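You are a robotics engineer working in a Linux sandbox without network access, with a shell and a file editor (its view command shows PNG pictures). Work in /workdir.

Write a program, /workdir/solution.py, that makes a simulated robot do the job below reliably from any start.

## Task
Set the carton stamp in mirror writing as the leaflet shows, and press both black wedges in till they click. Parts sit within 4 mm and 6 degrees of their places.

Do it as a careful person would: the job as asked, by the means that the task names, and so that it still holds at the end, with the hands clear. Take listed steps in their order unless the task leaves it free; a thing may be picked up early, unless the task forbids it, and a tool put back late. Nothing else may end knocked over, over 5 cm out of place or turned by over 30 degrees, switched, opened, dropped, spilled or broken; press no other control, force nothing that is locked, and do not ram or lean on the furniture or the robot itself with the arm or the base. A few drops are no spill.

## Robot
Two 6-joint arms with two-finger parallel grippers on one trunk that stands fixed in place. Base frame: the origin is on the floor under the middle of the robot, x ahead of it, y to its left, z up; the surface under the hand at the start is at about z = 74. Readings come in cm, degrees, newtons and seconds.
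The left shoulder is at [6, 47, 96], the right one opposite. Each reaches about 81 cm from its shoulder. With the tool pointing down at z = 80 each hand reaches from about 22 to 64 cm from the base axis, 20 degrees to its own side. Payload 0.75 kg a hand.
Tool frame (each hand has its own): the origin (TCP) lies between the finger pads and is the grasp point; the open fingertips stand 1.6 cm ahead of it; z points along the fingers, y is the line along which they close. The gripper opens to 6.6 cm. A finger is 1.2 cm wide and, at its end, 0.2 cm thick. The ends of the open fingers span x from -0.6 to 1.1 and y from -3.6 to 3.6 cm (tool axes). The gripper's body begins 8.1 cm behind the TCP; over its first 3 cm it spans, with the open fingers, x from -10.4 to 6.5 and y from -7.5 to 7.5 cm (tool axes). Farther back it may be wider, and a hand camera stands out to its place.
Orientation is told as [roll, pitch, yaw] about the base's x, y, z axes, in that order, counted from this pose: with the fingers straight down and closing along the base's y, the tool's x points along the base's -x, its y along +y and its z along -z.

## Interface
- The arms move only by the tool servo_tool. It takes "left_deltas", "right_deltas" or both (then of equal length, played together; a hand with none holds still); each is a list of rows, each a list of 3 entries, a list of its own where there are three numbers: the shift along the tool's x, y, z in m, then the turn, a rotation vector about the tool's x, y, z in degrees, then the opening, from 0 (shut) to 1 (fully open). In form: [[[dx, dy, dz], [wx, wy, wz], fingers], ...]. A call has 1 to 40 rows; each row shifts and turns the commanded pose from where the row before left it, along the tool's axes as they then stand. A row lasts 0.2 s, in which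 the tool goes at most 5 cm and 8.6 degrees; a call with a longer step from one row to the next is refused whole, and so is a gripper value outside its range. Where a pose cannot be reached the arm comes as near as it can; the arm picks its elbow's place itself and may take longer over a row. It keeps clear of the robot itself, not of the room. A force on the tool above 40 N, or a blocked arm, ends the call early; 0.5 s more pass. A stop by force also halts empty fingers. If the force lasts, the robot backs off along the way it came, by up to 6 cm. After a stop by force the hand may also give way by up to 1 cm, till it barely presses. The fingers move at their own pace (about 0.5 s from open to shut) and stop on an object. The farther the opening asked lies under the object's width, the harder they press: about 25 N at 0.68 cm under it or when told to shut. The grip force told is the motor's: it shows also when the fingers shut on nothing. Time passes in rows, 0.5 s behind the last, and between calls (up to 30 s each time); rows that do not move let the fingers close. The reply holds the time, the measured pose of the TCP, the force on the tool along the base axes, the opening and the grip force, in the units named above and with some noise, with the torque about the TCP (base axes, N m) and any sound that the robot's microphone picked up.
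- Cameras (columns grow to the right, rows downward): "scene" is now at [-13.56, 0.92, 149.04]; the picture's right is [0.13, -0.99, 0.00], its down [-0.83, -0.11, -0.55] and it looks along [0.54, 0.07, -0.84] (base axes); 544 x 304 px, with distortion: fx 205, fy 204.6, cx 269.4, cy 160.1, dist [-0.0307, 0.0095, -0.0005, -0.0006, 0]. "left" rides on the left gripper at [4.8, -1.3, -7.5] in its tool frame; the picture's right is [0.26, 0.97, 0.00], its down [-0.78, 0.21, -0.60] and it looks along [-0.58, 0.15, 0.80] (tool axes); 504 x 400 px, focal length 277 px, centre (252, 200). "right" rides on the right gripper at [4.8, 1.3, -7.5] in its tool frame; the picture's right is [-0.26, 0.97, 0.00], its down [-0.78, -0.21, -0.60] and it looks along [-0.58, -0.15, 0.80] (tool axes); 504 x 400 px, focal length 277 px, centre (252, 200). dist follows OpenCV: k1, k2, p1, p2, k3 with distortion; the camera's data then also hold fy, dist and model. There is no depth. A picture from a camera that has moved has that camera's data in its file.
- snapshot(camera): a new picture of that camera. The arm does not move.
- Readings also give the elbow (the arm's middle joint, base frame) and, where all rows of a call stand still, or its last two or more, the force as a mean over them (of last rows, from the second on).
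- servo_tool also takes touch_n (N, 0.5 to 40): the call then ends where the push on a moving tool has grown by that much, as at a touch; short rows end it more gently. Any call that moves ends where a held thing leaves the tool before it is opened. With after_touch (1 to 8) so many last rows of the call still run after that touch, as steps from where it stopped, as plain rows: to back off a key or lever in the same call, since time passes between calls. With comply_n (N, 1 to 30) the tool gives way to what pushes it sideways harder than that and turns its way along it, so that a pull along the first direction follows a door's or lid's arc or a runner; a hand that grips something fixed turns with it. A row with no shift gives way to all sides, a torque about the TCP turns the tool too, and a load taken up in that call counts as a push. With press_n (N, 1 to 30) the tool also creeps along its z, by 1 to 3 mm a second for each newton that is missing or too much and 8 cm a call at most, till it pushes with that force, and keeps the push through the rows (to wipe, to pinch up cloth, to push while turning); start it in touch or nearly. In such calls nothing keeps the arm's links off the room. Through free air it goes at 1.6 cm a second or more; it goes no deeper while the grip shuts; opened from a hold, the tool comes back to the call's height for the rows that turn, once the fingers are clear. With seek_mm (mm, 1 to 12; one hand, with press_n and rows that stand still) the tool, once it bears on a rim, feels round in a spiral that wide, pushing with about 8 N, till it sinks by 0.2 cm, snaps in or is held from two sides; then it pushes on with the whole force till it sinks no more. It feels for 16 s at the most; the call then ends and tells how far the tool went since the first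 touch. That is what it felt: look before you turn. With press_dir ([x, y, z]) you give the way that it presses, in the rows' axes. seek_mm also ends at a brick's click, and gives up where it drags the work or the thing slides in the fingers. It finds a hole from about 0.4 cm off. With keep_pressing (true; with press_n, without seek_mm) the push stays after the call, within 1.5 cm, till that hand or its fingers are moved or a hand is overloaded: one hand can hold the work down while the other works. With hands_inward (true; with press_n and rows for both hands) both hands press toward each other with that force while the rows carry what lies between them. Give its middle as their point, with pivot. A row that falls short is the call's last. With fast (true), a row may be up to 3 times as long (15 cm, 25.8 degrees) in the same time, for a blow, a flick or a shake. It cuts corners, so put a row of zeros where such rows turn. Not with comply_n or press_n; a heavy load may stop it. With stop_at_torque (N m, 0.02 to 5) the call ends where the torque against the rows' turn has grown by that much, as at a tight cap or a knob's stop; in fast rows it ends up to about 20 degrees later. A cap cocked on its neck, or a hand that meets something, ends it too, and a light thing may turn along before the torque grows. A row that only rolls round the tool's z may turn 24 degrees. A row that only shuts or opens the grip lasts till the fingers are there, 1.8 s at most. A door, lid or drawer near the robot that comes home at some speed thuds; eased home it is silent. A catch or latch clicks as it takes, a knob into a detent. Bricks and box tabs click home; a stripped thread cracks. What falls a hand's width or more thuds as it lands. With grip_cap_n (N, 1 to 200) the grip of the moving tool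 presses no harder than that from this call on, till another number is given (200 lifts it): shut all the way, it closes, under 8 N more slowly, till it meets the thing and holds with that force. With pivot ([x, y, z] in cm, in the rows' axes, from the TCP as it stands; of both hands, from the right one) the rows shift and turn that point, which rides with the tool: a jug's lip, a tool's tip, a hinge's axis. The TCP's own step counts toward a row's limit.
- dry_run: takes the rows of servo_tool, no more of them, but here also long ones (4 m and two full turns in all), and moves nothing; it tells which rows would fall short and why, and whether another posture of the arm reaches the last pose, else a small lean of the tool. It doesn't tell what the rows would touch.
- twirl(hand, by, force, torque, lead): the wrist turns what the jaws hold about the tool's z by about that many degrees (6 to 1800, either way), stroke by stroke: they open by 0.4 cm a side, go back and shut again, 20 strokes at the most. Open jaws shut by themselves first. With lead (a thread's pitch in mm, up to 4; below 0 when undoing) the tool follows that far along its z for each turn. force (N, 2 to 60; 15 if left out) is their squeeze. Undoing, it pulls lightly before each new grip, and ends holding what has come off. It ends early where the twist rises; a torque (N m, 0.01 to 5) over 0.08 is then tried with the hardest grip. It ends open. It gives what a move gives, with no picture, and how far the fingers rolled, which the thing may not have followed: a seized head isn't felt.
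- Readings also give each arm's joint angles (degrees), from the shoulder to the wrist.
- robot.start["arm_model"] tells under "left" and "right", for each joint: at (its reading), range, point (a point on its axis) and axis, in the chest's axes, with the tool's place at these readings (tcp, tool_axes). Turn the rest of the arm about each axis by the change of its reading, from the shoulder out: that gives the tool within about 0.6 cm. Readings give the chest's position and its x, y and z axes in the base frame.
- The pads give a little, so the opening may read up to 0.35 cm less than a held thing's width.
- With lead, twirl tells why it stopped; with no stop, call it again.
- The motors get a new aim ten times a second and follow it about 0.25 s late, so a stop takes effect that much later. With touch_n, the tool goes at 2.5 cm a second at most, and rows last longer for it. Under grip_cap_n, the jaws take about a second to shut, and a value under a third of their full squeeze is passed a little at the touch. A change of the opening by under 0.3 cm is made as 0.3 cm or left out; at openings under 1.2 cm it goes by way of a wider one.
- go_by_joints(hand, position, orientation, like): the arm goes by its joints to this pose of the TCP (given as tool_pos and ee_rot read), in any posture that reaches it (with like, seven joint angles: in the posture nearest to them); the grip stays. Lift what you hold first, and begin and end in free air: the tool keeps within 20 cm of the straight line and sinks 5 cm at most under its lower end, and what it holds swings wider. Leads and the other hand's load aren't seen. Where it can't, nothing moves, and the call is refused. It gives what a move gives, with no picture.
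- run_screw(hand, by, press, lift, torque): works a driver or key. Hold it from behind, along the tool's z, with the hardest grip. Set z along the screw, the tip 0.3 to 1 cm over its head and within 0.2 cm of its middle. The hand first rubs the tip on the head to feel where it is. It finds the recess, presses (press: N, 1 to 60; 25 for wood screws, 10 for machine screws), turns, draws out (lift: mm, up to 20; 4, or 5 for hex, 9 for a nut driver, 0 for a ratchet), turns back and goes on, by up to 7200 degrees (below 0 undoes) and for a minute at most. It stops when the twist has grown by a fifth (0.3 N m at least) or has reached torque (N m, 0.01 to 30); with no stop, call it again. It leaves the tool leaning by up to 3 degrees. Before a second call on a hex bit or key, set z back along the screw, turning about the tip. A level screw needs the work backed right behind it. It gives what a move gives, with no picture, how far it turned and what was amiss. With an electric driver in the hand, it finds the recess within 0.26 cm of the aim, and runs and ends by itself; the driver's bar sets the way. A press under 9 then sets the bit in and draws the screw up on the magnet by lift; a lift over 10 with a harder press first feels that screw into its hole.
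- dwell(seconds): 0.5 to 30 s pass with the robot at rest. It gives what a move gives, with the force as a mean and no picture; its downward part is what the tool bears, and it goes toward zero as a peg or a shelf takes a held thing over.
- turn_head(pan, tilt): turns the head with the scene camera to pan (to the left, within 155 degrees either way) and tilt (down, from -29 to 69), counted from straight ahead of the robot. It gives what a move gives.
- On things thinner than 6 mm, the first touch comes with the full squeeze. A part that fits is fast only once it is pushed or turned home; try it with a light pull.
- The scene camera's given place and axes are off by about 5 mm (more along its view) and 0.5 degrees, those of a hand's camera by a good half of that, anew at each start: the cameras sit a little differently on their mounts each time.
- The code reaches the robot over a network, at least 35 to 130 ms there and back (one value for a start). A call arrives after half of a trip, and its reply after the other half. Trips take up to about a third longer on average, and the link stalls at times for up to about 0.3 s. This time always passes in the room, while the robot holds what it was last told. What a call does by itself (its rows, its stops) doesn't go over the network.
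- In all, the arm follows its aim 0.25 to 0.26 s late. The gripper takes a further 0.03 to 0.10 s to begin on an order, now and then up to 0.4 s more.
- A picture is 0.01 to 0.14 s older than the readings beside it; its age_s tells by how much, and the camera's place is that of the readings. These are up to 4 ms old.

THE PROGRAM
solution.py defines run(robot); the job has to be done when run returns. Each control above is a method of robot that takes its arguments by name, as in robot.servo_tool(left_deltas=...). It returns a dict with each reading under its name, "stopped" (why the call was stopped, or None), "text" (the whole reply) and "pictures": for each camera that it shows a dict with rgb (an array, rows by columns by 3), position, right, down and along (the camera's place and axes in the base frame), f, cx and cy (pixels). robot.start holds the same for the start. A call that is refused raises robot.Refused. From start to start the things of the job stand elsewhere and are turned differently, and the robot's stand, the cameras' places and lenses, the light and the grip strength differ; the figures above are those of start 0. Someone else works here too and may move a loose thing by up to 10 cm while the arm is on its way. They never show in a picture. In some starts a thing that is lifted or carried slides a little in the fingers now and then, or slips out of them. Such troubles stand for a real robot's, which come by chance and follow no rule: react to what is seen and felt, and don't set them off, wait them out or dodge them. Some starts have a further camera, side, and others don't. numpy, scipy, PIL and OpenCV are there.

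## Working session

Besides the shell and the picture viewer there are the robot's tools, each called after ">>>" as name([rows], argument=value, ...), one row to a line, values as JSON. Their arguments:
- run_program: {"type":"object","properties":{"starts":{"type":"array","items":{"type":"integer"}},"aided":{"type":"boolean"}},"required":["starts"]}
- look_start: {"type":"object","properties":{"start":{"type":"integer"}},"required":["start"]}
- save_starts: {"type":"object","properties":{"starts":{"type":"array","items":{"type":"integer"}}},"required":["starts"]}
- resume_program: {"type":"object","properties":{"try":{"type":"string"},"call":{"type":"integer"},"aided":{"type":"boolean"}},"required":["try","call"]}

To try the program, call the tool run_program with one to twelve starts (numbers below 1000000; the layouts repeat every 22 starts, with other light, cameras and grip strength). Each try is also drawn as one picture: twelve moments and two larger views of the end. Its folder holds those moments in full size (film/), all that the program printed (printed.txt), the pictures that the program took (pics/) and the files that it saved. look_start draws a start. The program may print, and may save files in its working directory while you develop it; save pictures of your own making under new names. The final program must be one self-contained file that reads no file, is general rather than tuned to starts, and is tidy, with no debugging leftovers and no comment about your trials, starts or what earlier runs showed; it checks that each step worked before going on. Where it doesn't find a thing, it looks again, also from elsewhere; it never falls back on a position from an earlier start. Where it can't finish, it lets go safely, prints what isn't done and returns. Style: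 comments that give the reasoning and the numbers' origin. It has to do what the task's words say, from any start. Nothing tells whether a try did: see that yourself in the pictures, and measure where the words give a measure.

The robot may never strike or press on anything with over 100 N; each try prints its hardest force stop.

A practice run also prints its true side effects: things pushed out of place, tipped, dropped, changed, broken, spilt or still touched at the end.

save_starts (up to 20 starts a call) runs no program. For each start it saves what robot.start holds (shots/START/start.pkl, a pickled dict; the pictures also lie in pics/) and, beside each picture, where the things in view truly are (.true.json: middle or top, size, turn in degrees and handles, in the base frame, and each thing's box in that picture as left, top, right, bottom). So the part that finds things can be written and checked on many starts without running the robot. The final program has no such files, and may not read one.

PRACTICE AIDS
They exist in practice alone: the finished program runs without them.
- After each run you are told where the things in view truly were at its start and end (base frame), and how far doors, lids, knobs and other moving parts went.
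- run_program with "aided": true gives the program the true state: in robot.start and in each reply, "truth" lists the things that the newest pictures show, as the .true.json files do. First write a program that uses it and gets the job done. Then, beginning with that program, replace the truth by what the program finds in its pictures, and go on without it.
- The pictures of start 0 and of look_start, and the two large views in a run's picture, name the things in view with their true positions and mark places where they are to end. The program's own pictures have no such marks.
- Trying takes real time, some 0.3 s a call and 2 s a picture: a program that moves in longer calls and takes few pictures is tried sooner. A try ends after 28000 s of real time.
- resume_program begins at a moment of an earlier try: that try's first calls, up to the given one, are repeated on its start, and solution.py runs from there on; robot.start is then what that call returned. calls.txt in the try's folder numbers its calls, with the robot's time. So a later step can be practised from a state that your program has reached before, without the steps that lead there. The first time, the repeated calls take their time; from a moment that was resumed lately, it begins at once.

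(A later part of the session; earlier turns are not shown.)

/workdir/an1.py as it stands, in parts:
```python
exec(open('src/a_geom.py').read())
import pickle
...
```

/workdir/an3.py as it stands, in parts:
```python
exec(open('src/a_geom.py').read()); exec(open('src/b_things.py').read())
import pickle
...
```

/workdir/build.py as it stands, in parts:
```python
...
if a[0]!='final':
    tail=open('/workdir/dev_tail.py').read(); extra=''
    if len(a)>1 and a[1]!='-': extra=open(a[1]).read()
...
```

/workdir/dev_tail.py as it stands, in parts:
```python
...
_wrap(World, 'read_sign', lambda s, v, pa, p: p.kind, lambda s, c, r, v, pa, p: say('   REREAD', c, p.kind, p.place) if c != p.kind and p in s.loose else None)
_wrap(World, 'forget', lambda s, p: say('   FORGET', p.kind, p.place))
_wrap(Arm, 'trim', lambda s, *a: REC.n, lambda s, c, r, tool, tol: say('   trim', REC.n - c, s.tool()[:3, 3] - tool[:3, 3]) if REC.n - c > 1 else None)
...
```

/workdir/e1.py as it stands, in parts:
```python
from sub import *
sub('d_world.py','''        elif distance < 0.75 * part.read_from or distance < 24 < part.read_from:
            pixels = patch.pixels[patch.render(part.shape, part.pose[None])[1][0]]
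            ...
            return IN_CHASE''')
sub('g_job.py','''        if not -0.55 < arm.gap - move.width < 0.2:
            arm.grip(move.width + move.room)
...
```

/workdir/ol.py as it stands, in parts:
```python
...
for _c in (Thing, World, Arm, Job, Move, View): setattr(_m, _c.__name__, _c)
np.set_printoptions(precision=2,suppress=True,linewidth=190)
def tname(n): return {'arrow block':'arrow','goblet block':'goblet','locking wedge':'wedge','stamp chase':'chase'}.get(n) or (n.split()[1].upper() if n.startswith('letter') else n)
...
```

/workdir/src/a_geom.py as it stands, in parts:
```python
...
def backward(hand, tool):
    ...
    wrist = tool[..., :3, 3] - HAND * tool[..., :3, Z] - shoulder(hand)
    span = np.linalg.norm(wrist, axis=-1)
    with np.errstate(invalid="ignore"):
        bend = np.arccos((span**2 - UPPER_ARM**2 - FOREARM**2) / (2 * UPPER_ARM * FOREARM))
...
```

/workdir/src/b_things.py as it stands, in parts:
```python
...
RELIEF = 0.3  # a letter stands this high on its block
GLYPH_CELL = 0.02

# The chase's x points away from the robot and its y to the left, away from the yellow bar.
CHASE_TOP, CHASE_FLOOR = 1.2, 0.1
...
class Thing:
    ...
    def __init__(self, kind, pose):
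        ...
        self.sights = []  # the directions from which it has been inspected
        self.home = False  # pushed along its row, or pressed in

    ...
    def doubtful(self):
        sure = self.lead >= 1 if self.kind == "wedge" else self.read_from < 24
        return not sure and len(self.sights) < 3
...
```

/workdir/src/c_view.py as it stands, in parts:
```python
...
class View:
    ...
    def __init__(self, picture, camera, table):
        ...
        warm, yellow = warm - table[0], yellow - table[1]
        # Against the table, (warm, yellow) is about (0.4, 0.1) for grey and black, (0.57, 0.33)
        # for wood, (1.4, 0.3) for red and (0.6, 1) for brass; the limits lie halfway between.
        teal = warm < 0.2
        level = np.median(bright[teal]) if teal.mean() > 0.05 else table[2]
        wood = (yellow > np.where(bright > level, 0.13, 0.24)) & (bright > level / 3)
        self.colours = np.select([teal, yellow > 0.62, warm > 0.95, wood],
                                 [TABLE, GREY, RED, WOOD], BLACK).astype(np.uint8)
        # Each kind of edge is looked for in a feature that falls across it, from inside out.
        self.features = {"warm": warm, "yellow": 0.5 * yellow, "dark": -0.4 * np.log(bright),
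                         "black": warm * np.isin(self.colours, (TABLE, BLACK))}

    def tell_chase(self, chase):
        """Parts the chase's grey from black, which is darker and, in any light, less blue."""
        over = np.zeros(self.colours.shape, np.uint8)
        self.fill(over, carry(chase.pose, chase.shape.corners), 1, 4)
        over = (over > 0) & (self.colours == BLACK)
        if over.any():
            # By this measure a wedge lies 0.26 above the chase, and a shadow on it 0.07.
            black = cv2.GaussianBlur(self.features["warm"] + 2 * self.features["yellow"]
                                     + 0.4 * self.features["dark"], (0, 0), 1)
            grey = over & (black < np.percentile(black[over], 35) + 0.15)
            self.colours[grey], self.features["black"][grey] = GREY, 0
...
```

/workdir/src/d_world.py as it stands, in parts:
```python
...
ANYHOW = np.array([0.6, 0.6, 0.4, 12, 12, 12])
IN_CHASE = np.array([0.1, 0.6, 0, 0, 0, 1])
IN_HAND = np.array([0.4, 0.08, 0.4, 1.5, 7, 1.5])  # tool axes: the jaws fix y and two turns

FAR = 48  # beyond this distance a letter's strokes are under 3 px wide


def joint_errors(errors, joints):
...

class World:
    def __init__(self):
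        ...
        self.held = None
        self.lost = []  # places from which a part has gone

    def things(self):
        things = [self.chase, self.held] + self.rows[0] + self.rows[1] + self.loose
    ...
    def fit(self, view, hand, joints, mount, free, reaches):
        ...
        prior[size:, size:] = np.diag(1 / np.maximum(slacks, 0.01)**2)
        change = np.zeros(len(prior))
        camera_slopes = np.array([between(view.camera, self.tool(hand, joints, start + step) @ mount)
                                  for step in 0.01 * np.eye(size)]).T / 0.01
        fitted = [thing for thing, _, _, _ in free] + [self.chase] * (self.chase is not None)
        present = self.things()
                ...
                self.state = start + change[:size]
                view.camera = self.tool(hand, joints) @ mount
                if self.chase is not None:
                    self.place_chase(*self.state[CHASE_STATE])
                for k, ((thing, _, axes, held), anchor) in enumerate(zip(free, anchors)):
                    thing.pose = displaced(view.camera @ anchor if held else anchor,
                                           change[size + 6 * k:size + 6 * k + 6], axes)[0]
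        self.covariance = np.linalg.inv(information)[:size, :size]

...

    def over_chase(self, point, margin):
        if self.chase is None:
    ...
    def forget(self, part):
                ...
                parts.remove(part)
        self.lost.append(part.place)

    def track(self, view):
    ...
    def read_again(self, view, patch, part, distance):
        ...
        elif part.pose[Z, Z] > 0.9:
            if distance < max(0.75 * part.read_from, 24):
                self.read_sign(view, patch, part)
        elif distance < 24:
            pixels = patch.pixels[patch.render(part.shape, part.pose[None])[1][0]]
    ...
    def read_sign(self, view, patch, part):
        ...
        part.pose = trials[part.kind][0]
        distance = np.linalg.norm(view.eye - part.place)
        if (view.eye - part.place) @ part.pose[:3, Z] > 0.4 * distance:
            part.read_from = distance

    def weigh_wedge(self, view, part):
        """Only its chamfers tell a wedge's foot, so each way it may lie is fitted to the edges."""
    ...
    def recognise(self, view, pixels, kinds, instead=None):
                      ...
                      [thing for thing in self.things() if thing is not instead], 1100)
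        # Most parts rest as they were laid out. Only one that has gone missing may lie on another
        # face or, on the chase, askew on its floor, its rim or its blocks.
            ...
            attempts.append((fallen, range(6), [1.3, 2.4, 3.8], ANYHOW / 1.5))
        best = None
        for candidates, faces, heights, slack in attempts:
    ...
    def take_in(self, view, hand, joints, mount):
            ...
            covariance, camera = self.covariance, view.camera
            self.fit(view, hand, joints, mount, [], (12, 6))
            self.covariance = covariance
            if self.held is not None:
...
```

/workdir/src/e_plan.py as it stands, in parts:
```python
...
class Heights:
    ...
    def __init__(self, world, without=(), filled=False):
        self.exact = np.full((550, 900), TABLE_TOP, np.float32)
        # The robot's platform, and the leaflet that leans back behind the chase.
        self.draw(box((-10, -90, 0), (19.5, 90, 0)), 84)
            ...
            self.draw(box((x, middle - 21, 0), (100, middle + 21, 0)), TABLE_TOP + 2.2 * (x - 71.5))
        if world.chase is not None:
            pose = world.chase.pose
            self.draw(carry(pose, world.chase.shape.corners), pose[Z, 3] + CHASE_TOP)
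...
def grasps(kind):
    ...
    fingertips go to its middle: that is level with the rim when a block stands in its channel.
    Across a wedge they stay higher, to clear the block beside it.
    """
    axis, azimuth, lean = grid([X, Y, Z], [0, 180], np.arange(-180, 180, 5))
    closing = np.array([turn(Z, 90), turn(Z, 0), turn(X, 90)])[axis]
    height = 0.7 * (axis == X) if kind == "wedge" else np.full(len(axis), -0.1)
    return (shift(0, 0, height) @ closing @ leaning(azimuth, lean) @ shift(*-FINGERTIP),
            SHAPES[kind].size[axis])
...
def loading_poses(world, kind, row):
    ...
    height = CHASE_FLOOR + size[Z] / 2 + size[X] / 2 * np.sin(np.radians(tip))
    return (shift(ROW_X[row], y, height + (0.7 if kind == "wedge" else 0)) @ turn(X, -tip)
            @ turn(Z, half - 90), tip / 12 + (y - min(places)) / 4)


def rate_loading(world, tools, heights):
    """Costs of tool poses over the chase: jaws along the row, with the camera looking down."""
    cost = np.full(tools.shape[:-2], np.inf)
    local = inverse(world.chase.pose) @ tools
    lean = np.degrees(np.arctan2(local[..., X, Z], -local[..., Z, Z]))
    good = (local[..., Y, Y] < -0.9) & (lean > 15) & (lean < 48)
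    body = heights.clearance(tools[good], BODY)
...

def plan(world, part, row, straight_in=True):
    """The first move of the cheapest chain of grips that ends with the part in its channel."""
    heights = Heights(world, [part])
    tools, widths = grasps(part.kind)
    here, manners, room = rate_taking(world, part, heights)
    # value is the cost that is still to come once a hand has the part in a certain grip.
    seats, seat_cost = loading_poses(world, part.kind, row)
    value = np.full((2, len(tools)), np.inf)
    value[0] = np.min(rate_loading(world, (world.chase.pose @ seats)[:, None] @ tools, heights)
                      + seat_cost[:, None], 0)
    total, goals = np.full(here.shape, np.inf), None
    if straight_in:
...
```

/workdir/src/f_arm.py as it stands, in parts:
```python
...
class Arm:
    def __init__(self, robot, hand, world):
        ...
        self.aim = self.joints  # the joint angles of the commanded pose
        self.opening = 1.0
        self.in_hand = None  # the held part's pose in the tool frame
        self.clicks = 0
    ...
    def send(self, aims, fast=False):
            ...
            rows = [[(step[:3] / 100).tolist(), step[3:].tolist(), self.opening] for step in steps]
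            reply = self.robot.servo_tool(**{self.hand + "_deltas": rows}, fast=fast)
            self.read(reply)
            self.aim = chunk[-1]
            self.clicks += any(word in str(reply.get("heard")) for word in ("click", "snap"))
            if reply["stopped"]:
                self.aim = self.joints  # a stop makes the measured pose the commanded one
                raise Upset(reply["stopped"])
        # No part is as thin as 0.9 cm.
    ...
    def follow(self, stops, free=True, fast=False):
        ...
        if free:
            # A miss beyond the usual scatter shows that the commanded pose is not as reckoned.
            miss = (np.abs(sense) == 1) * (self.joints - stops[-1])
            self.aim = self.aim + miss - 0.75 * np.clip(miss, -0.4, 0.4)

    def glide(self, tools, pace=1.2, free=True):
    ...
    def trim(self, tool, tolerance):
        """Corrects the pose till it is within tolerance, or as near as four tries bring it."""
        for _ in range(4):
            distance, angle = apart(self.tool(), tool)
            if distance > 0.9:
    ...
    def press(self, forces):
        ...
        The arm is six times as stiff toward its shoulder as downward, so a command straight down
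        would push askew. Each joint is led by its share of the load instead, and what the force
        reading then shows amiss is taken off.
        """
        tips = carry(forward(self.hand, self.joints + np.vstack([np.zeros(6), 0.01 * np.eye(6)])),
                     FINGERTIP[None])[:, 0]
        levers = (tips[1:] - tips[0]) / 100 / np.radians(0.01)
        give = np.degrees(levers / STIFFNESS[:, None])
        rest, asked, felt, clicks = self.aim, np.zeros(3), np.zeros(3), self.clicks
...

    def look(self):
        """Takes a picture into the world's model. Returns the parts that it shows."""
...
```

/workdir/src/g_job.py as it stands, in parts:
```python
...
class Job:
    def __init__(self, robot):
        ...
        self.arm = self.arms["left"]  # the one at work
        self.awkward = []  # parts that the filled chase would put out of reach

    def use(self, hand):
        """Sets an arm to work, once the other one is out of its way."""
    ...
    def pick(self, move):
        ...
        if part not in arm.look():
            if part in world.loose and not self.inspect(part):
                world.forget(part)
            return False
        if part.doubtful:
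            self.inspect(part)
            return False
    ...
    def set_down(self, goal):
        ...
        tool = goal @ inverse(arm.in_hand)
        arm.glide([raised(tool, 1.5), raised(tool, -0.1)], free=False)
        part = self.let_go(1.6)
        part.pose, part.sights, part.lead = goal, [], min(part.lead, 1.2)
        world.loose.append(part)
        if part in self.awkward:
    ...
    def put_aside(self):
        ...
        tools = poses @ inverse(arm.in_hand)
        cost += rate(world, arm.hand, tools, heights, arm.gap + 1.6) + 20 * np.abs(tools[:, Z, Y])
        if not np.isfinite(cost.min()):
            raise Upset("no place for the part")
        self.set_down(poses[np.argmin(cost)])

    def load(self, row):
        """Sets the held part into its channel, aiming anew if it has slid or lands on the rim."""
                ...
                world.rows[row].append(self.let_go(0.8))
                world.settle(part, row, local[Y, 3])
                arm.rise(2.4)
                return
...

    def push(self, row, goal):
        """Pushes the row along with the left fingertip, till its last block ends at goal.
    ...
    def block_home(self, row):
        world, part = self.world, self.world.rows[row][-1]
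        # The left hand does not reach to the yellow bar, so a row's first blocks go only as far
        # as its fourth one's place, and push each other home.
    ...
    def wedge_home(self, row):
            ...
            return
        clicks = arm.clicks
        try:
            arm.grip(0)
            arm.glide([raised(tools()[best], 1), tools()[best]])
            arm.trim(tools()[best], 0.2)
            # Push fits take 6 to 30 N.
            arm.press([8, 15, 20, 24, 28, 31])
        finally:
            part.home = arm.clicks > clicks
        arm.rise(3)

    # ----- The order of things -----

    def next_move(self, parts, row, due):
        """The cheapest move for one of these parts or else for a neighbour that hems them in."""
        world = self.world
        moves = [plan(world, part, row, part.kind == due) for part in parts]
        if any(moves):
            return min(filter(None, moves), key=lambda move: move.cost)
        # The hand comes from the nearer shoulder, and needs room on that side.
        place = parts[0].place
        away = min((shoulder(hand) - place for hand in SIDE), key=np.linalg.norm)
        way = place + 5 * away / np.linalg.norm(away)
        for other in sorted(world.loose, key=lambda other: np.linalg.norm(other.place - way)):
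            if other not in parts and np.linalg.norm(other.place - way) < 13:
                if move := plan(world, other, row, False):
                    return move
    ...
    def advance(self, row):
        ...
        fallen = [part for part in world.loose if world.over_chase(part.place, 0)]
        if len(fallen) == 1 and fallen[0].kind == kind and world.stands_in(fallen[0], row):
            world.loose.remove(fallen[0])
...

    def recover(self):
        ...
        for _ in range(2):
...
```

```bash
cd /workdir && grep -A14 Traceback runs/014_start17/log.txt | grep -v '^ *\^' | tail -12 | cut -c1-150; cat > ed1.py <<'E'
from sub import *
# --- colours
between('c_view.py','        # Against the table, (warm','    def tell_chase','''        teal = warm < 0.2
        level = np.median(bright[teal]) if teal.mean() > 0.05 else table[2]
        # Shade is lit by the teal table, and looks the cooler the deeper it is.
        light = np.log(bright / level)
        evened = warm - 0.12 * light + 0.5 * np.clip(-1 - light, 0, None)
        # Against the table, (warm, yellow) is about (0.4, 0.1) for grey and black, (0.57, 0.33)
        # for wood, (1.4, 0.3) for red and (0.6, 1) for brass; the limits lie halfway between.
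        wood = (yellow > np.where(bright > level, 0.13, 0.24)) & (bright > level / 3)
        self.colours = np.select([evened < 0.21, yellow > 0.62, warm > 0.95, wood],
                                 [TABLE, GREY, RED, WOOD], BLACK).astype(np.uint8)
        self.blackness = warm + yellow - 0.16 * light
        # Each kind of edge is looked for in a feature that falls across it, from inside out.
        self.features = {"warm": evened, "yellow": 0.5 * yellow, "dark": -0.4 * light,
                         "black": evened * np.isin(self.colours, (TABLE, BLACK))}

''')
sub('c_view.py','''            black = cv2.GaussianBlur(self.features["warm"] + 2 * self.features["yellow"]
                                     + 0.4 * self.features["dark"], (0, 0), 1)
''','''            black = cv2.GaussianBlur(self.blackness, (0, 0), 1)
''')
# --- world
sub('d_world.py','''        change = np.zeros(len(prior))
        camera_slopes = np.array([between(view.camera, self.tool(hand, joints, start + step) @ mount)
                                  for step in 0.01 * np.eye(size)]).T / 0.01
''','''        camera = self.tool(hand, joints) @ mount
        camera_slopes = np.array([between(camera, self.tool(hand, joints, start + step) @ mount)
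                                  for step in 0.01 * np.eye(size)]).T / 0.01
        # The fit begins with the likeliest errors that put the camera where the view has it.
        change, gain = np.zeros(len(prior)), self.covariance @ camera_slopes.T
        change[:size] = gain @ np.linalg.solve(camera_slopes @ gain, between(camera, view.camera))
''','''    def over_chase(self''','''    def orient(self, view):
        """Moves the view's camera if the chase plainly shows elsewhere than expected."""
        chase = self.chase
        patch = self.patch(view, chase, 2.5, 1500)
        pose, gain = patch.search(chase.shape, chase.pose[None], CHASE_SLACK, rounds=5)
        area = patch.render(chase.shape, pose[None])[1].sum()
        if area > 200 and gain - patch.gain(chase.shape, chase.pose[None])[0] > 0.06 * area:
            view.camera = chase.pose @ inverse(pose) @ view.camera

    def over_chase(self''','''IN_CHASE = ''','''CHASE_SLACK = np.array([1.2, 1.2, 0, 0, 0, 3])
IN_CHASE = ''','''            self.fit(view, hand, joints, mount, [], (12, 6))
''','''            self.orient(view)
            self.fit(view, hand, joints, mount, [], (12, 6))
''','''        self.lost = []  # places from which a part has gone
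''','''        self.lost = []  # places from which a part has gone
        self.strays = set()  # the kinds of the parts that have ever gone
''','''        self.lost.append(part.place)
''','''        if part is self.held:
            self.held = None
        self.lost.append(part.place)
        self.strays.add(part.kind)
''','''            if distance < max(0.75 * part.read_from, 24):
                self.read_sign(view, patch, part)
''','''            # A better view has the last word, and so has any near one that is not much worse.
            if reading_distance(view, part) < np.clip(NEAR, *part.read_from * np.array([0.8, 1.3])):
                self.read_sign(view, patch, part)
''','elif distance < 24:','elif distance < NEAR:','''        distance = np.linalg.norm(view.eye - part.place)
        if (view.eye - part.place) @ part.pose[:3, Z] > 0.4 * distance:
            part.read_from = distance

    def weigh''','''        part.read_from = reading_distance(view, part)

    def weigh''','''                distance = np.linalg.norm(view.eye - part.place)
                if (view.eye - part.place) @ part.pose[:3, Z] > 0.4 * distance:
                    part.read_from = distance
''','''                part.read_from = reading_distance(view, part)
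''','''class World:''','''def reading_distance(view, block):
    """From how far a block's sign would show as small as it does in this slanting view."""
    away = view.eye - block.place
    distance, height = np.linalg.norm(away), away @ block.pose[:3, Z]
    return distance**2 / height if height > 0.45 * distance else np.inf


class World:''')
between('d_world.py','        # Most parts rest as','        best = None','''        # Parts rest as they were laid out. Only one that has gone missing may lie on another face,
        # or askew on other parts or on the chase's floor, its rim or its blocks.
        fallen = [kind for kind in kinds if (kind in self.strays and self.count(kind) < 0)
                  or (instead is not None and kind == instead.kind)]
        attempts = [(kinds, [1] if kinds == ["wedge"] else [0], [0], ON_TABLE / 4),
                    (fallen, range(6), [0], ON_TABLE / 4),
                    (fallen, range(6), [1.3, 2.4, 3.8] if on_chase else [0.5, 2.4], ANYHOW / 1.5)]
''')
sub('b_things.py','self.read_from < 24','self.read_from < NEAR','GLYPH_CELL = 0.02\n','''GLYPH_CELL = 0.02
NEAR, FAR = 24, 48  # from these distances a letter's strokes show 6 px and 3 px wide
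''','''        self.home = False''','''        self.pushes = 0
        self.home = False''')
sub('d_world.py','''
FAR = 48  # beyond this distance a letter's strokes are under 3 px wide
''','')
E
python ed1.py && python t7.py runs/014_start17 0.8 3 3 6 6c && cp v/a.png v/b.png && python t7.py runs/014_start1 0.8 3 303c 305c 323c && python - <<'E'
import cv2,numpy as np
cv2.imwrite('/workdir/v/a.png',np.vstack([cv2.imread('/workdir/v/b.png'),cv2.imread('/workdir/v/a.png')]))
E
```

```text
    ~~~~~~~~^^^^^
  File "solution.py", line 1962, in dev_main
    try: job.do()
         ~~~~~~^^
  File "solution.py", line 1868, in do
    self.advance(row)
    ~~~~~~~~~~~~^^^^^
  File "solution.py", line 1920, in g
    r = f(self, *a, **k)
  File "solution.py", line 1828, in advance
    return self.wedge_home(row) if last.kind == "wedge" else self.block_home(row)
                                                             ~~~~~~~~~~~~~~~^^^^^Traceback (most recent call last):
  File "/workdir/t7.py", line 5, in <module>
    n=int(a_.rstrip('c')); a=R.before(n); t0=time.time(); ih=a.in_hand; seen=a.look(); W=a.world
                                                                             ~~~~~~^^
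  File "/workdir/src/f_arm.py", line 208, in look
    seen = world.take_in(view, self.hand, self.joints, self.mount)
  File "<string>", line 23, in <lambda>
  File "/workdir/src/d_world.py", line 393, in take_in
    parts = self.track(view) + self.discover(view)
                               ~~~~~~~~~~~~~^^^^^^
  File "/workdir/src/d_world.py", line 369, in discover
    part = self.recognise(view, pixels, kinds)
  File "/workdir/src/d_world.py", line 326, in recognise
    fallen = [kind for kind in kinds if (kind in self.strays and self.count(kind) < 0)
                                                 ^^^^^^^^^^^
AttributeError: 'World' object has no attribute 'strays'
```

```bash
cd /workdir && grep -A40 Traceback runs/014_start17/log.txt | grep -v '^ *[~^]' | tail -22 | head -22 | grep -v File | cut -c1-130; sed -i "s/^np.set_printoptions/World.strays=set(); Thing.pushes=0\nnp.set_printoptions/" ol.py; python t7.py runs/014_start17 0.8 3 3 6 6c && cp v/a.png v/b.png && python t7.py runs/014_start1 0.8 3 303c 305c 323c && python - <<'E'
import cv2,numpy as np
cv2.imwrite('/workdir/v/a.png',np.vstack([cv2.imread('/workdir/v/b.png'),cv2.imread('/workdir/v/a.png')]))
E
```

```text
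    self.advance(row)
    r = f(self, *a, **k)
    return self.wedge_home(row) if last.kind == "wedge" else self.block_home(row)
    r = f(self, *a, **k)
    self.push(row, goal - 0.1)
    arm.glide([raised(tools[0], 2.2), tools[0]], pace=2)
    poses = np.array([a @ nudge(share * between(a, b)) for a, b in zip(corners, corners[1:])
    return np.r_[step[:3, 3], Rotation.from_matrix(step[:3, :3]).as_rotvec(degrees=True)]
    u, s, vh = gufunc(a, signature=signature)
    raise LinAlgError("SVD did not converge")
numpy.linalg.LinAlgError: SVD did not converge

3 ['L', 'R', 'I', 'S', 'wedge'] 1.5s 
6 ['L', 'R', 'L'] 0.4s 
6 ['L', 'R', 'L'] 0.4s 
303 ['F', 'L', 'S', 'wedge'] 0.4s 
305 ['R', 'A', 'G', 'I', 'L', 'E', 'L', 'wedge'] 0.5s 
323 ['R', 'L', 'S', 'wedge'] 0.4s 
```

View /workdir/v/a.png

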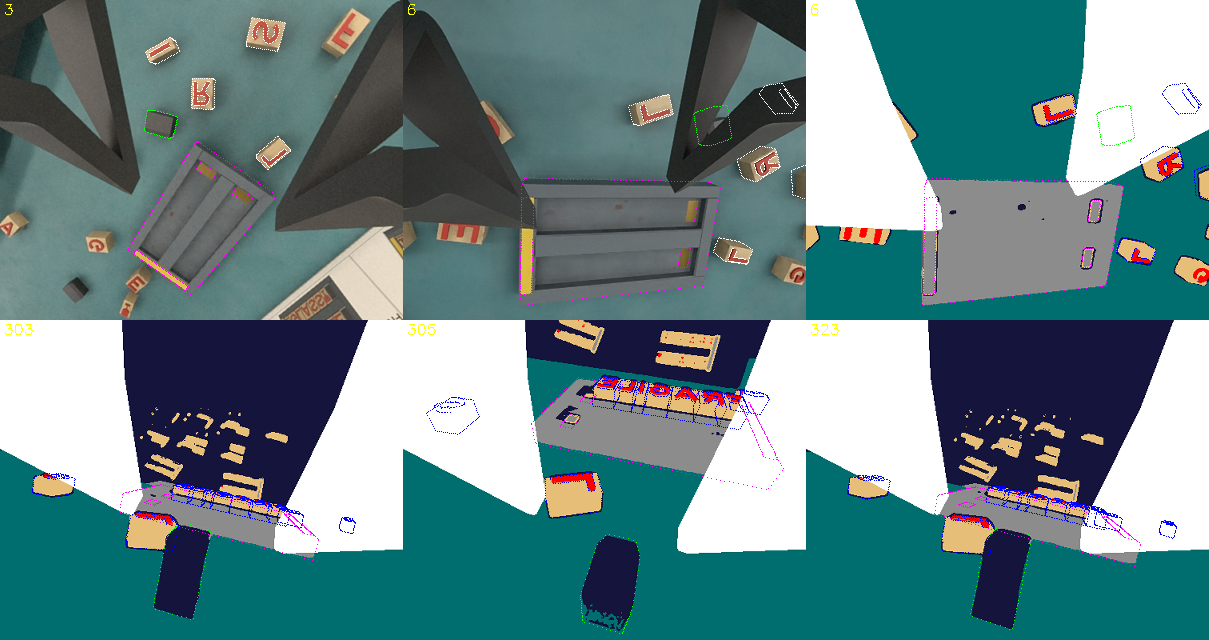

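```bash
cd /workdir && cat > ed2.py <<'E'
from sub import *
sub('a_geom.py','''    span = np.linalg.norm(wrist, axis=-1)
''','''    span, full = np.linalg.norm(wrist, axis=-1), UPPER_ARM + FOREARM - 1e-3
    span = np.where(span < full + 0.2, np.minimum(span, full), span)  # a reading may overshoot
''')
# --- plan
between('e_plan.py',"        # The robot's platform, and","        if world.chase is not None:\n            pose",'''        # The robot's platform, and the leaflet, 42 cm wide, that leans back behind the chase.
        self.draw(box((-10, -90, 0), (19.5, 90, 0)), 84)
        middle = 0 if world.chase is None else world.chase.place[Y]
        for x in np.arange(71.5, 86):
            self.draw(box((x, middle - 12.5, 0), (100, middle + 35, 0)),
                      TABLE_TOP + 2.2 * (x - 70.5))
''')
sub('e_plan.py','''    Across a wedge they stay higher, to clear the block beside it.
''','''    On a wedge they stay a little higher, as they then have to stay over the rim.
''','''    height = 0.7 * (axis == X) if kind == "wedge" else np.full(len(axis), -0.1)
''','''    height = (axis != Z) * (0.3 if kind == "wedge" else -0.1)
''','''    return (shift(ROW_X[row], y, height + (0.7 if kind == "wedge" else 0)) @ turn(X, -tip)
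            @ turn(Z, half - 90), tip / 12 + (y - min(places)) / 4)
''','''    height += 0.2 * (kind == "wedge")  # till it is pressed in, it rests on its catch
    return (shift(ROW_X[row], y, height) @ turn(X, -tip) @ turn(Z, half - 90),
            tip / 12 + (y - min(places)) / 4)
''','''def rate_loading(world, tools, heights):
    """Costs of tool poses over the chase: jaws along the row, with the camera looking down."""
    cost = np.full(tools.shape[:-2], np.inf)
    local = inverse(world.chase.pose) @ tools
''','''def rate_loading(world, kind, tools, heights):
    """Costs of tool poses over the chase, where the camera is to look down on the part.

    The jaws close along the row on a block. A wedge leaves them no room there, so they close
    across the row.
    """
    cost = np.full(tools.shape[:-2], np.inf)
    local = turn(Z, 90 * (kind == "wedge")) @ inverse(world.chase.pose) @ tools
''','(lean < 48)','(lean < 51)','''def plan(world, part, row, straight_in=True):
    """The first move of the cheapest chain of grips that ends with the part in its channel."""
''','''def plan(world, part, row, straight_in, setbacks):
    """The first move of the cheapest chain of grips that ends with the part in its channel."""
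''','''    # value is the cost that''','''    # Lest a grip that fails be tried for ever, repeated setbacks favour other hands and sides.
    liking = np.random.default_rng(setbacks).uniform(-1, 1, (2, 9))
    here += np.clip(setbacks - 1, 0, 3) * (1 + liking @ tools[:, :3, :3].reshape(-1, 9).T / 2)[:, None]
    # value is the cost that''','''    value[0] = np.min(rate_loading(world, (world.chase.pose @ seats)[:, None] @ tools, heights)
                      + seat_cost[:, None], 0)
''','''    seated = (world.chase.pose @ seats)[:, None] @ tools
    value[0] = np.min(rate_loading(world, part.kind, seated, heights) + seat_cost[:, None], 0)
''')
# --- arm
sub('f_arm.py','''        self.opening = 1.0
        self.in_hand''','''        self.checks = np.zeros(6)  # by how many moves each of them has been confirmed
        self.opening = 1.0
        self.in_hand''','''            reply = self.robot.servo_tool(**{self.hand + "_deltas": rows}, fast=fast)
''','''            try:
                reply = self.robot.servo_tool(**{self.hand + "_deltas": rows}, fast=fast)
            except self.robot.Refused as refusal:
                raise Upset(str(refusal)) from refusal
''','''                self.aim = self.joints  # a stop makes the measured pose the commanded one
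''','''                # A stop makes the measured pose the commanded one.
                self.aim, self.checks = self.joints, np.zeros(6)
''','''            # A miss beyond the usual scatter shows that the commanded pose is not as reckoned.
            miss = (np.abs(sense) == 1) * (self.joints - stops[-1])
            self.aim = self.aim + miss - 0.75 * np.clip(miss, -0.4, 0.4)
''','''            # A miss shows that the commanded pose is not as reckoned. Up to 1.3 degrees it may
            # also be the robot's own scatter, so that much is averaged over the last four moves.
            moved = np.abs(sense) == 1
            self.checks = np.clip(self.checks + moved, 0, 4)
            miss, trust = moved * (self.joints - stops[-1]), 1 - 1 / np.maximum(self.checks, 1)
            self.aim = self.aim + miss - trust * np.clip(miss, -1.3, 1.3)
''','''as near as four tries bring it."""
        for _ in range(4):
''','''as near as three tries bring it."""
        for _ in range(3):
''')
between('f_arm.py','        would push askew. Each','        tips = carry','''        would push askew. Each joint is led by its share of the load instead. Friction takes up
        some of the lead, and what the force reading thus lacks is added.
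        """
''')
between('f_arm.py','        give = np.degrees(levers','    def look','''        give = np.degrees(levers[:, Z] / STIFFNESS)
        rest, asked, felt, clicks = self.aim, 0, 0, self.clicks
        for force in forces:
            reply = self.send([self.aim - give * (force - asked + 0.5 * (asked - felt))] * 4)
            asked, felt = force, reply[self.hand + "_wrist_force"][Z]
            if self.clicks > clicks:
                break
        self.send(np.linspace(self.aim, rest, 4)[1:])

''')
# --- job
sub('g_job.py','''would put out of reach
''','''would put out of reach
        self.setbacks = 0  # failed steps since a part last came home
''','''            if part in world.loose and not self.inspect(part):
                world.forget(part)
            return False
''','''            if part in world.loose and not self.inspect(part):
                world.forget(part)
            self.setbacks += 1
            return False
''','''raised(tool, -0.1)], free=False)
''','''raised(tool, -0.1)], free=False)
        if arm.tool()[Z, 3] > tool[Z, 3] + 1.6:
            raise Upset("the part has landed on something")
''','''+ 20 * np.abs(tools[:, Z, Y])
''','''+ 20 * np.abs(tools[:, Z, Y])
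        cost += np.sin(self.setbacks * poses[:, X, 3])  # another place after each setback
''','''        world, part = self.world, self.world.rows[row][-1]
        # The left''','''        world, part = self.world, self.world.rows[row][-1]
        # The left''','''        self.push(row, goal - 0.1)
        if part in self.arm.look() or self.inspect(part):
            part.home = world.left_face(part) < goal + (0.2 if len(kinds) == 7 else 0.5)
''','''        # The soft arm may stop short, so a further push aims farther. The wedge has 0.2 cm of play.
        further = 0.15 * min(part.pushes, 3)
        part.pushes += 1
        self.push(row, goal - 0.1 - further)
        if part in self.arm.look() or self.inspect(part):
            part.home = world.left_face(part) < goal + further + (0.2 if len(kinds) == 7 else 0.5)
''','''            # Push fits take 6 to 30 N.
            arm.press([8, 15, 20, 24, 28, 31])
        finally:
            part.home = arm.clicks > clicks
        arm.rise(3)
''','''            # Push fits take 6 to 30 N; a wedge that stands askew is spared the most at first.
            arm.press([8, 14, 19, 23] + [27, 30] * (part.pushes > 0))
        finally:
            part.home = arm.clicks > clicks
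            if not part.home:
                # It stands askew or on its head, so it is taken out and looked at again.
                world.loose.append(world.rows[row].pop())
                part.lead, part.sights, part.pushes = 0, [], part.pushes + 1
        arm.rise(3)
''','''        moves = [plan(world, part, row, part.kind == due) for part in parts]
''','''        moves = [plan(world, part, row, part.kind == due, self.setbacks) for part in parts]
''','plan(world, other, row, False)','plan(world, other, row, False, self.setbacks)',
'''        if len(fallen) == 1 and fallen[0].kind == kind and world.stands_in(fallen[0], row):
''','''        if [part.kind for part in fallen] == [kind] != ["wedge"] and world.stands_in(fallen[0], row):
''','kind if len(fallen) < 2 else None','None if fallen else kind')
between('g_job.py','    def load(self','    def push(self','''    def lower(self, tool):
        """Lowers the held part into its channel till the tool is at this pose, if it can.

        The channel is 0.1 cm wider than a part, and its rim has a chamfer of 0.15 cm. A part that
        lands on the rim, 1.1 cm too high, is slid to and fro under a light load till it drops.
        """
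        arm, axes = self.arm, self.world.chase.pose[:3, :3]
        arm.glide([raised(tool, 2.3), raised(tool, 1.55)])
        arm.trim(raised(tool, 1.55), [0.15, 0.25, 0.35])
        arm.glide([raised(tool, -0.1)], pace=0.5, free=False)
        for x, y in ((0.45, 0), (0.7, 0), (0, 0.6), (0.5, 0)):
            if arm.tool()[Z, 3] < tool[Z, 3] + 0.55:
                break
            # The arm slips outward when it is held up, so the first stroke leads inward.
            arm.glide([shift(*axes @ [side * x, -side * y, 0.45]) @ tool for side in (-1, 1, 0)]
                      + [raised(tool, -0.1)], pace=0.25, free=False)

    def load(self, row):
        """Sets the held part into its channel, aiming anew if it has slid or does not go in."""
        world, arm, part = self.world, self.arm, self.world.held
        seats, seat_cost = loading_poses(world, part.kind, row)
        seats, clicks = world.chase.pose @ seats, arm.clicks
        for attempt in range(4):
            tools = seats @ inverse(arm.in_hand)
            cost = seat_cost + rate_loading(world, part.kind, tools, Heights(world))
            if not np.isfinite(cost.min()):
                break
            seat, above = seats[np.argmin(cost)], raised(tools[np.argmin(cost)], 2.7)
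            if attempt == 0:
                arm.travel(world.joints(arm.hand, above))
            else:
                arm.glide([above])
            chase = world.chase.pose
            arm.look()
            seats, seat = (world.chase.pose @ inverse(chase) @ poses for poses in (seats, seat))
            tool = seat @ inverse(arm.in_hand)
            distance, angle = apart(arm.tool(), raised(tool, 2.7))
            if distance > 0.8 or angle > 4:
                continue
            self.lower(tool)
            arm.look()
            part.home = part.kind == "wedge" and arm.clicks > clicks
            if part.home or (part.place[Z] < seat[Z, 3] + 0.35 and apart(part.pose, seat)[1] < 7):
                world.rows[row].append(self.let_go(0.8))
                world.settle(part, row, world.in_chase(part)[Y, 3])
                arm.rise(2.4)
                return
            arm.rise(2)
        raise Upset("the part does not go into the channel")

''')
between('g_job.py','    def recover(self',None,'''    def recover(self):
        """Draws the hand back after an upset, and notes where a part has slipped out."""
        world, arm = self.world, self.arm
        for _ in range(3):
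            try:
                if world.held is not None:
                    arm.grip(0)
                arm.rise(4)
                return
            except Upset:
                if world.held is not None and arm.gap < 0.9:
                    world.held.pose, arm.in_hand = arm.tool(), None
                    world.forget(world.held)

    def attempt(self, step, *arguments):
        """Takes a step, and recovers if it is upset. True if it went as planned."""
        try:
            step(*arguments)
            return True
        except Upset:
            self.setbacks += 1
            self.recover()
            return False

    def do(self):
        if not any(self.attempt(self.survey) for _ in range(3)):
            raise Stuck("the table could not be looked over")
        for row, parts in enumerate(self.world.rows):
            steps = np.zeros(len(ORDER[row]), int)
            while (count := sum(part.home for part in parts)) < len(ORDER[row]):
                if steps[count] == 0:
                    self.setbacks = 0
                steps[count] += 1
                if steps[count] > PATIENCE:
                    raise Stuck(f"the '{ORDER[row][count]}' would not come home")
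                self.attempt(self.advance, row)

    def faults(self):
        """Looks at the stamp from above, and lists what is not as the leaflet shows."""
        world, faults = self.world, []
        if world.chase is not None:
            self.attempt(self.view_most, around(world.chase.place, 12), SIDE, [12])
        for kinds, parts, name in zip(ORDER, world.rows, ("far", "near")):
            widths = np.cumsum([SHAPES[kind].size[X] for kind in kinds])
            for kind, width, part in itertools.zip_longest(kinds, widths, parts):
                if part is None or not part.home:
                    faults.append(f"the '{kind}' of the {name} row is not set")
                elif kind != "wedge" and abs(world.left_face(part) + ROW_END - width) > 0.4:
                    faults.append(f"the '{kind}' of the {name} row is over 4 mm off its place")
        return faults

    def let_go_safely(self):
        for _ in range(3):
            if self.world.held is not None:
                self.attempt(self.put_aside)

    def withdraw(self):
        for self.arm in self.arms.values():
            any(self.attempt(self.arm.park) for _ in range(2))


def run(robot):
    job = Job(robot)
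    try:
        job.do()
    except Stuck as trouble:
        print("Stopped:", trouble)
        job.let_go_safely()
    faults = job.faults()
    job.withdraw()
    print("Not done: " + "; ".join(faults) if faults else "Both rows are set and locked.")
''')
s=open('dev_tail.py').read()
s=s.replace("""    try: job.do()
    finally: job.withdraw()""","""    try: job.do()
    except Stuck as e:
        say('STUCK', e); print('Stopped:', e); job.let_go_safely()
    f = job.faults(); job.withdraw(); print('faults', len(f), f[:2])""")
s=s.replace("_wrap(World, 'forget'","_wrap(World, 'orient', lambda s, v: v.camera, lambda s, c, r, v: say('   ORIENT', (inverse(v.camera @ inverse(c)) @ s.chase.pose)[:2, 3] - s.chase.place[:2]) if c is not v.camera else None)\n_wrap(Job, 'lower', lambda s, t: REC.n, lambda s, c, r, t: say('   lower', REC.n - c, s.arm.tool()[:3, 3] - t[:3, 3]))\n_wrap(World, 'forget'")
open('dev_tail.py','w').write(s)
E
python ed2.py && python build.py dev && cat an7.py
```

```text
exec(open('/workdir/ol.py').read())
import os
def layout(s):
    T={(t['name'],tuple(t['centre'])):t for f in ('left','right','scene','side') for t in (json.load(open(f'shots/{s}/pics/000_{f}.true.json'))['things'] if os.path.exists(f'shots/{s}/pics/000_{f}.true.json') else [])}
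    W=World()
    for t in T.values():
        k=tname(t['name']); x,y,z=t['centre']
        if k=='chase': W.chase=Thing(k,None); W.place_chase(x,y,0)
        else: W.loose.append(Thing(k,shift(x,y,74)@turn(Z,t['yaw'])@resting_ways(k)[int(k=='wedge')]))
    if W.chase is None:
        P=np.array([p.place for p in W.loose]); y=max((-5,0,5),key=lambda y:min(3.5,np.max([abs(P[:,0]-54)-6.9,abs(P[:,1]-y)-11.6],0).min())-y*1e-3)
        W.chase=Thing('chase',None); W.place_chase(54,y,0); print('?',end='')
    return W
def desc(m):
    T=m.tool(); sk=between(m.square,m.grip); an=apart(m.square,m.grip)
    return f"{m.hand[0]}"+(f"~{an[1]:.0f}" if an[1]>1 else '')+('^' if np.linalg.norm(carry(m.square,FINGERTIP[None])-carry(m.grip,FINGERTIP[None]))>.2 else '')+('n' if m.room<2 else '')+(f"({m.cost:.0f})" if m.cost>7 else '')
if __name__=='__main__':
  for s in map(int,sys.argv[1:]):
    W=layout(s); t0=time.time(); out=[]; n=0
    for p in list(W.loose):
        if W.over_chase(p.place,14):
            now,later=(rate_taking(W,p,Heights(W,W.loose,f))[0].min() for f in (0,1))
            if later>now+3:
                m=plan(W,p,0,False); out.append(f'<{p.kind}{p.place[:2].round()}{desc(m) if m else "X"}>'); n+=1
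                if m: p.pose=m.goal
    for row,kinds in enumerate(ORDER):
        for k in kinds:
            o=''
            for it in range(5):
                c=[p for p in W.loose if p.kind==k]
                ms=[m for m in (plan(W,p,row) for p in c) if m]
                if not ms:
                    o+='X'+str([p.place[:2].round().tolist() for p in c]); 
                    if not c: W.loose.append(Thing(k,shift(30,0,75))); c=W.loose[-1:]
                    p=c[0]; break
                m=min(ms,key=lambda m:m.cost); p=m.part; n+=1; o+=desc(m)
                if m.goal is None: break
                p.pose=m.goal
            W.loose.remove(p); y=-10+sum(q.shape.size[0] for q in W.rows[row])+p.shape.size[0]/2
            W.settle(p,row,y); W.rows[row].append(p)
            if o not in('l','rl','ll'): out.append(k[:2]+':'+o)
    print(s,'y',W.chase.place[1],n,'%.0fs'%(time.time()-t0),*out,flush=True)
```

```bash
cd /workdir && cat > ed3.py <<'E'
from sub import *
between('g_job.py','        seats, clicks = world.chase.pose','                world.rows[row].append(self.let_go(0.8))','''        clicks = arm.clicks

        def tool(seat):
            return world.chase.pose @ seat @ inverse(arm.in_hand)

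        for attempt in range(4):
            cost = seat_cost + rate_loading(world, part.kind, tool(seats), Heights(world))
            if not np.isfinite(cost.min()):
                break
            seat = seats[np.argmin(cost)]
            above = raised(seat, 2.7)
            if attempt == 0:
                arm.travel(world.joints(arm.hand, tool(above)))
            else:
                arm.glide([tool(above)])
            arm.look()
            distance, angle = apart(arm.tool(), tool(above))
            if distance > 0.8 or angle > 4:
                continue
            self.lower(tool(seat))
            arm.look()
            local = world.in_chase(part)
            part.home = part.kind == "wedge" and arm.clicks > clicks
            if part.home or (local[Z, 3] < seat[Z, 3] + 0.35 and apart(local, seat)[1] < 7):
''')
sub('g_job.py','world.settle(part, row, world.in_chase(part)[Y, 3])\n                arm.rise(2.4)','world.settle(part, row, local[Y, 3])\n                arm.rise(2.4)')
s=open('an7.py').read()
s=s.replace('plan(W,p,0,False)','plan(W,p,0,False,0)').replace('plan(W,p,row)','plan(W,p,row,True,0)').replace("W.place_chase(54,y,0); print","W.place_chase(54,{8:5,9:-5,10:-5,17:-5}.get(s,y),0); print").replace("if o not in('l','rl','ll'): out","if k=='wedge': o+=str(np.degrees(np.arcsin(m.tool()[2,0])).round())\n            if o not in('l','rl','ll'): out")
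open('an7.py','w').write(s)
E
python ed3.py && python build.py dev && (OMP_NUM_THREADS=1 python an7.py 0 1 2 3 4 5 6 7 8 9 > o1.txt & OMP_NUM_THREADS=1 python an7.py 10 11 12 13 14 15 16 17 18 19 > o2.txt; wait); cat o1.txt o2.txt
```

```text
?0 y -5.0 24 17s we:rl45.0 A:l~10l we:rl30.0
1 y 5.0 25 17s <I[69. 11.]l> we:rl30.0 ar:r~10l G:X[] go:r~10l we:rl40.0
?2 y 5.0 24 16s we:ll40.0 we:rl40.0
?3 y -5.0 23 16s we:rl45.0 we:rl40.0
?4 y 5.0 23 15s we:l50.0 we:rl30.0
?5 y 0.0 26 18s we:rl40.0 we:ll40.0
?6 y -5.0 24 17s we:rl45.0 we:rl40.0
?7 y 5.0 26 19s we:rl30.0 we:rl30.0
?8 y 5.0 24 18s we:rl40.0 S:l~30^(8)l we:r~20^(10)l40.0
?9 y -5.0 27 22s <S[68. -8.]r^(8)> we:rl40.0 we:rl40.0
?10 y -5.0 27 21s we:rl45.0 L:rnl A:r~3l we:rl30.0
?11 y 0.0 27 19s I:l~30l we:rl30.0 we:rl30.0
?12 y -5.0 24 16s we:l50.0 we:ll40.0
?13 y 0.0 24 17s we:rl40.0 we:rl40.0
?14 y -5.0 26 19s we:rl45.0 we:rl30.0
?15 y -5.0 28 23s we:l40.0 S:r~2^l we:rl40.0
?16 y 0.0 23 16s we:rl30.0 G:r~10l we:ll40.0
?17 y -5.0 26 20s we:ll40.0 A:r~3^l we:rl30.0
?18 y -5.0 27 21s we:rl45.0 we:rl30.0
?19 y -5.0 26 21s we:rl40.0 we:rl40.0
```

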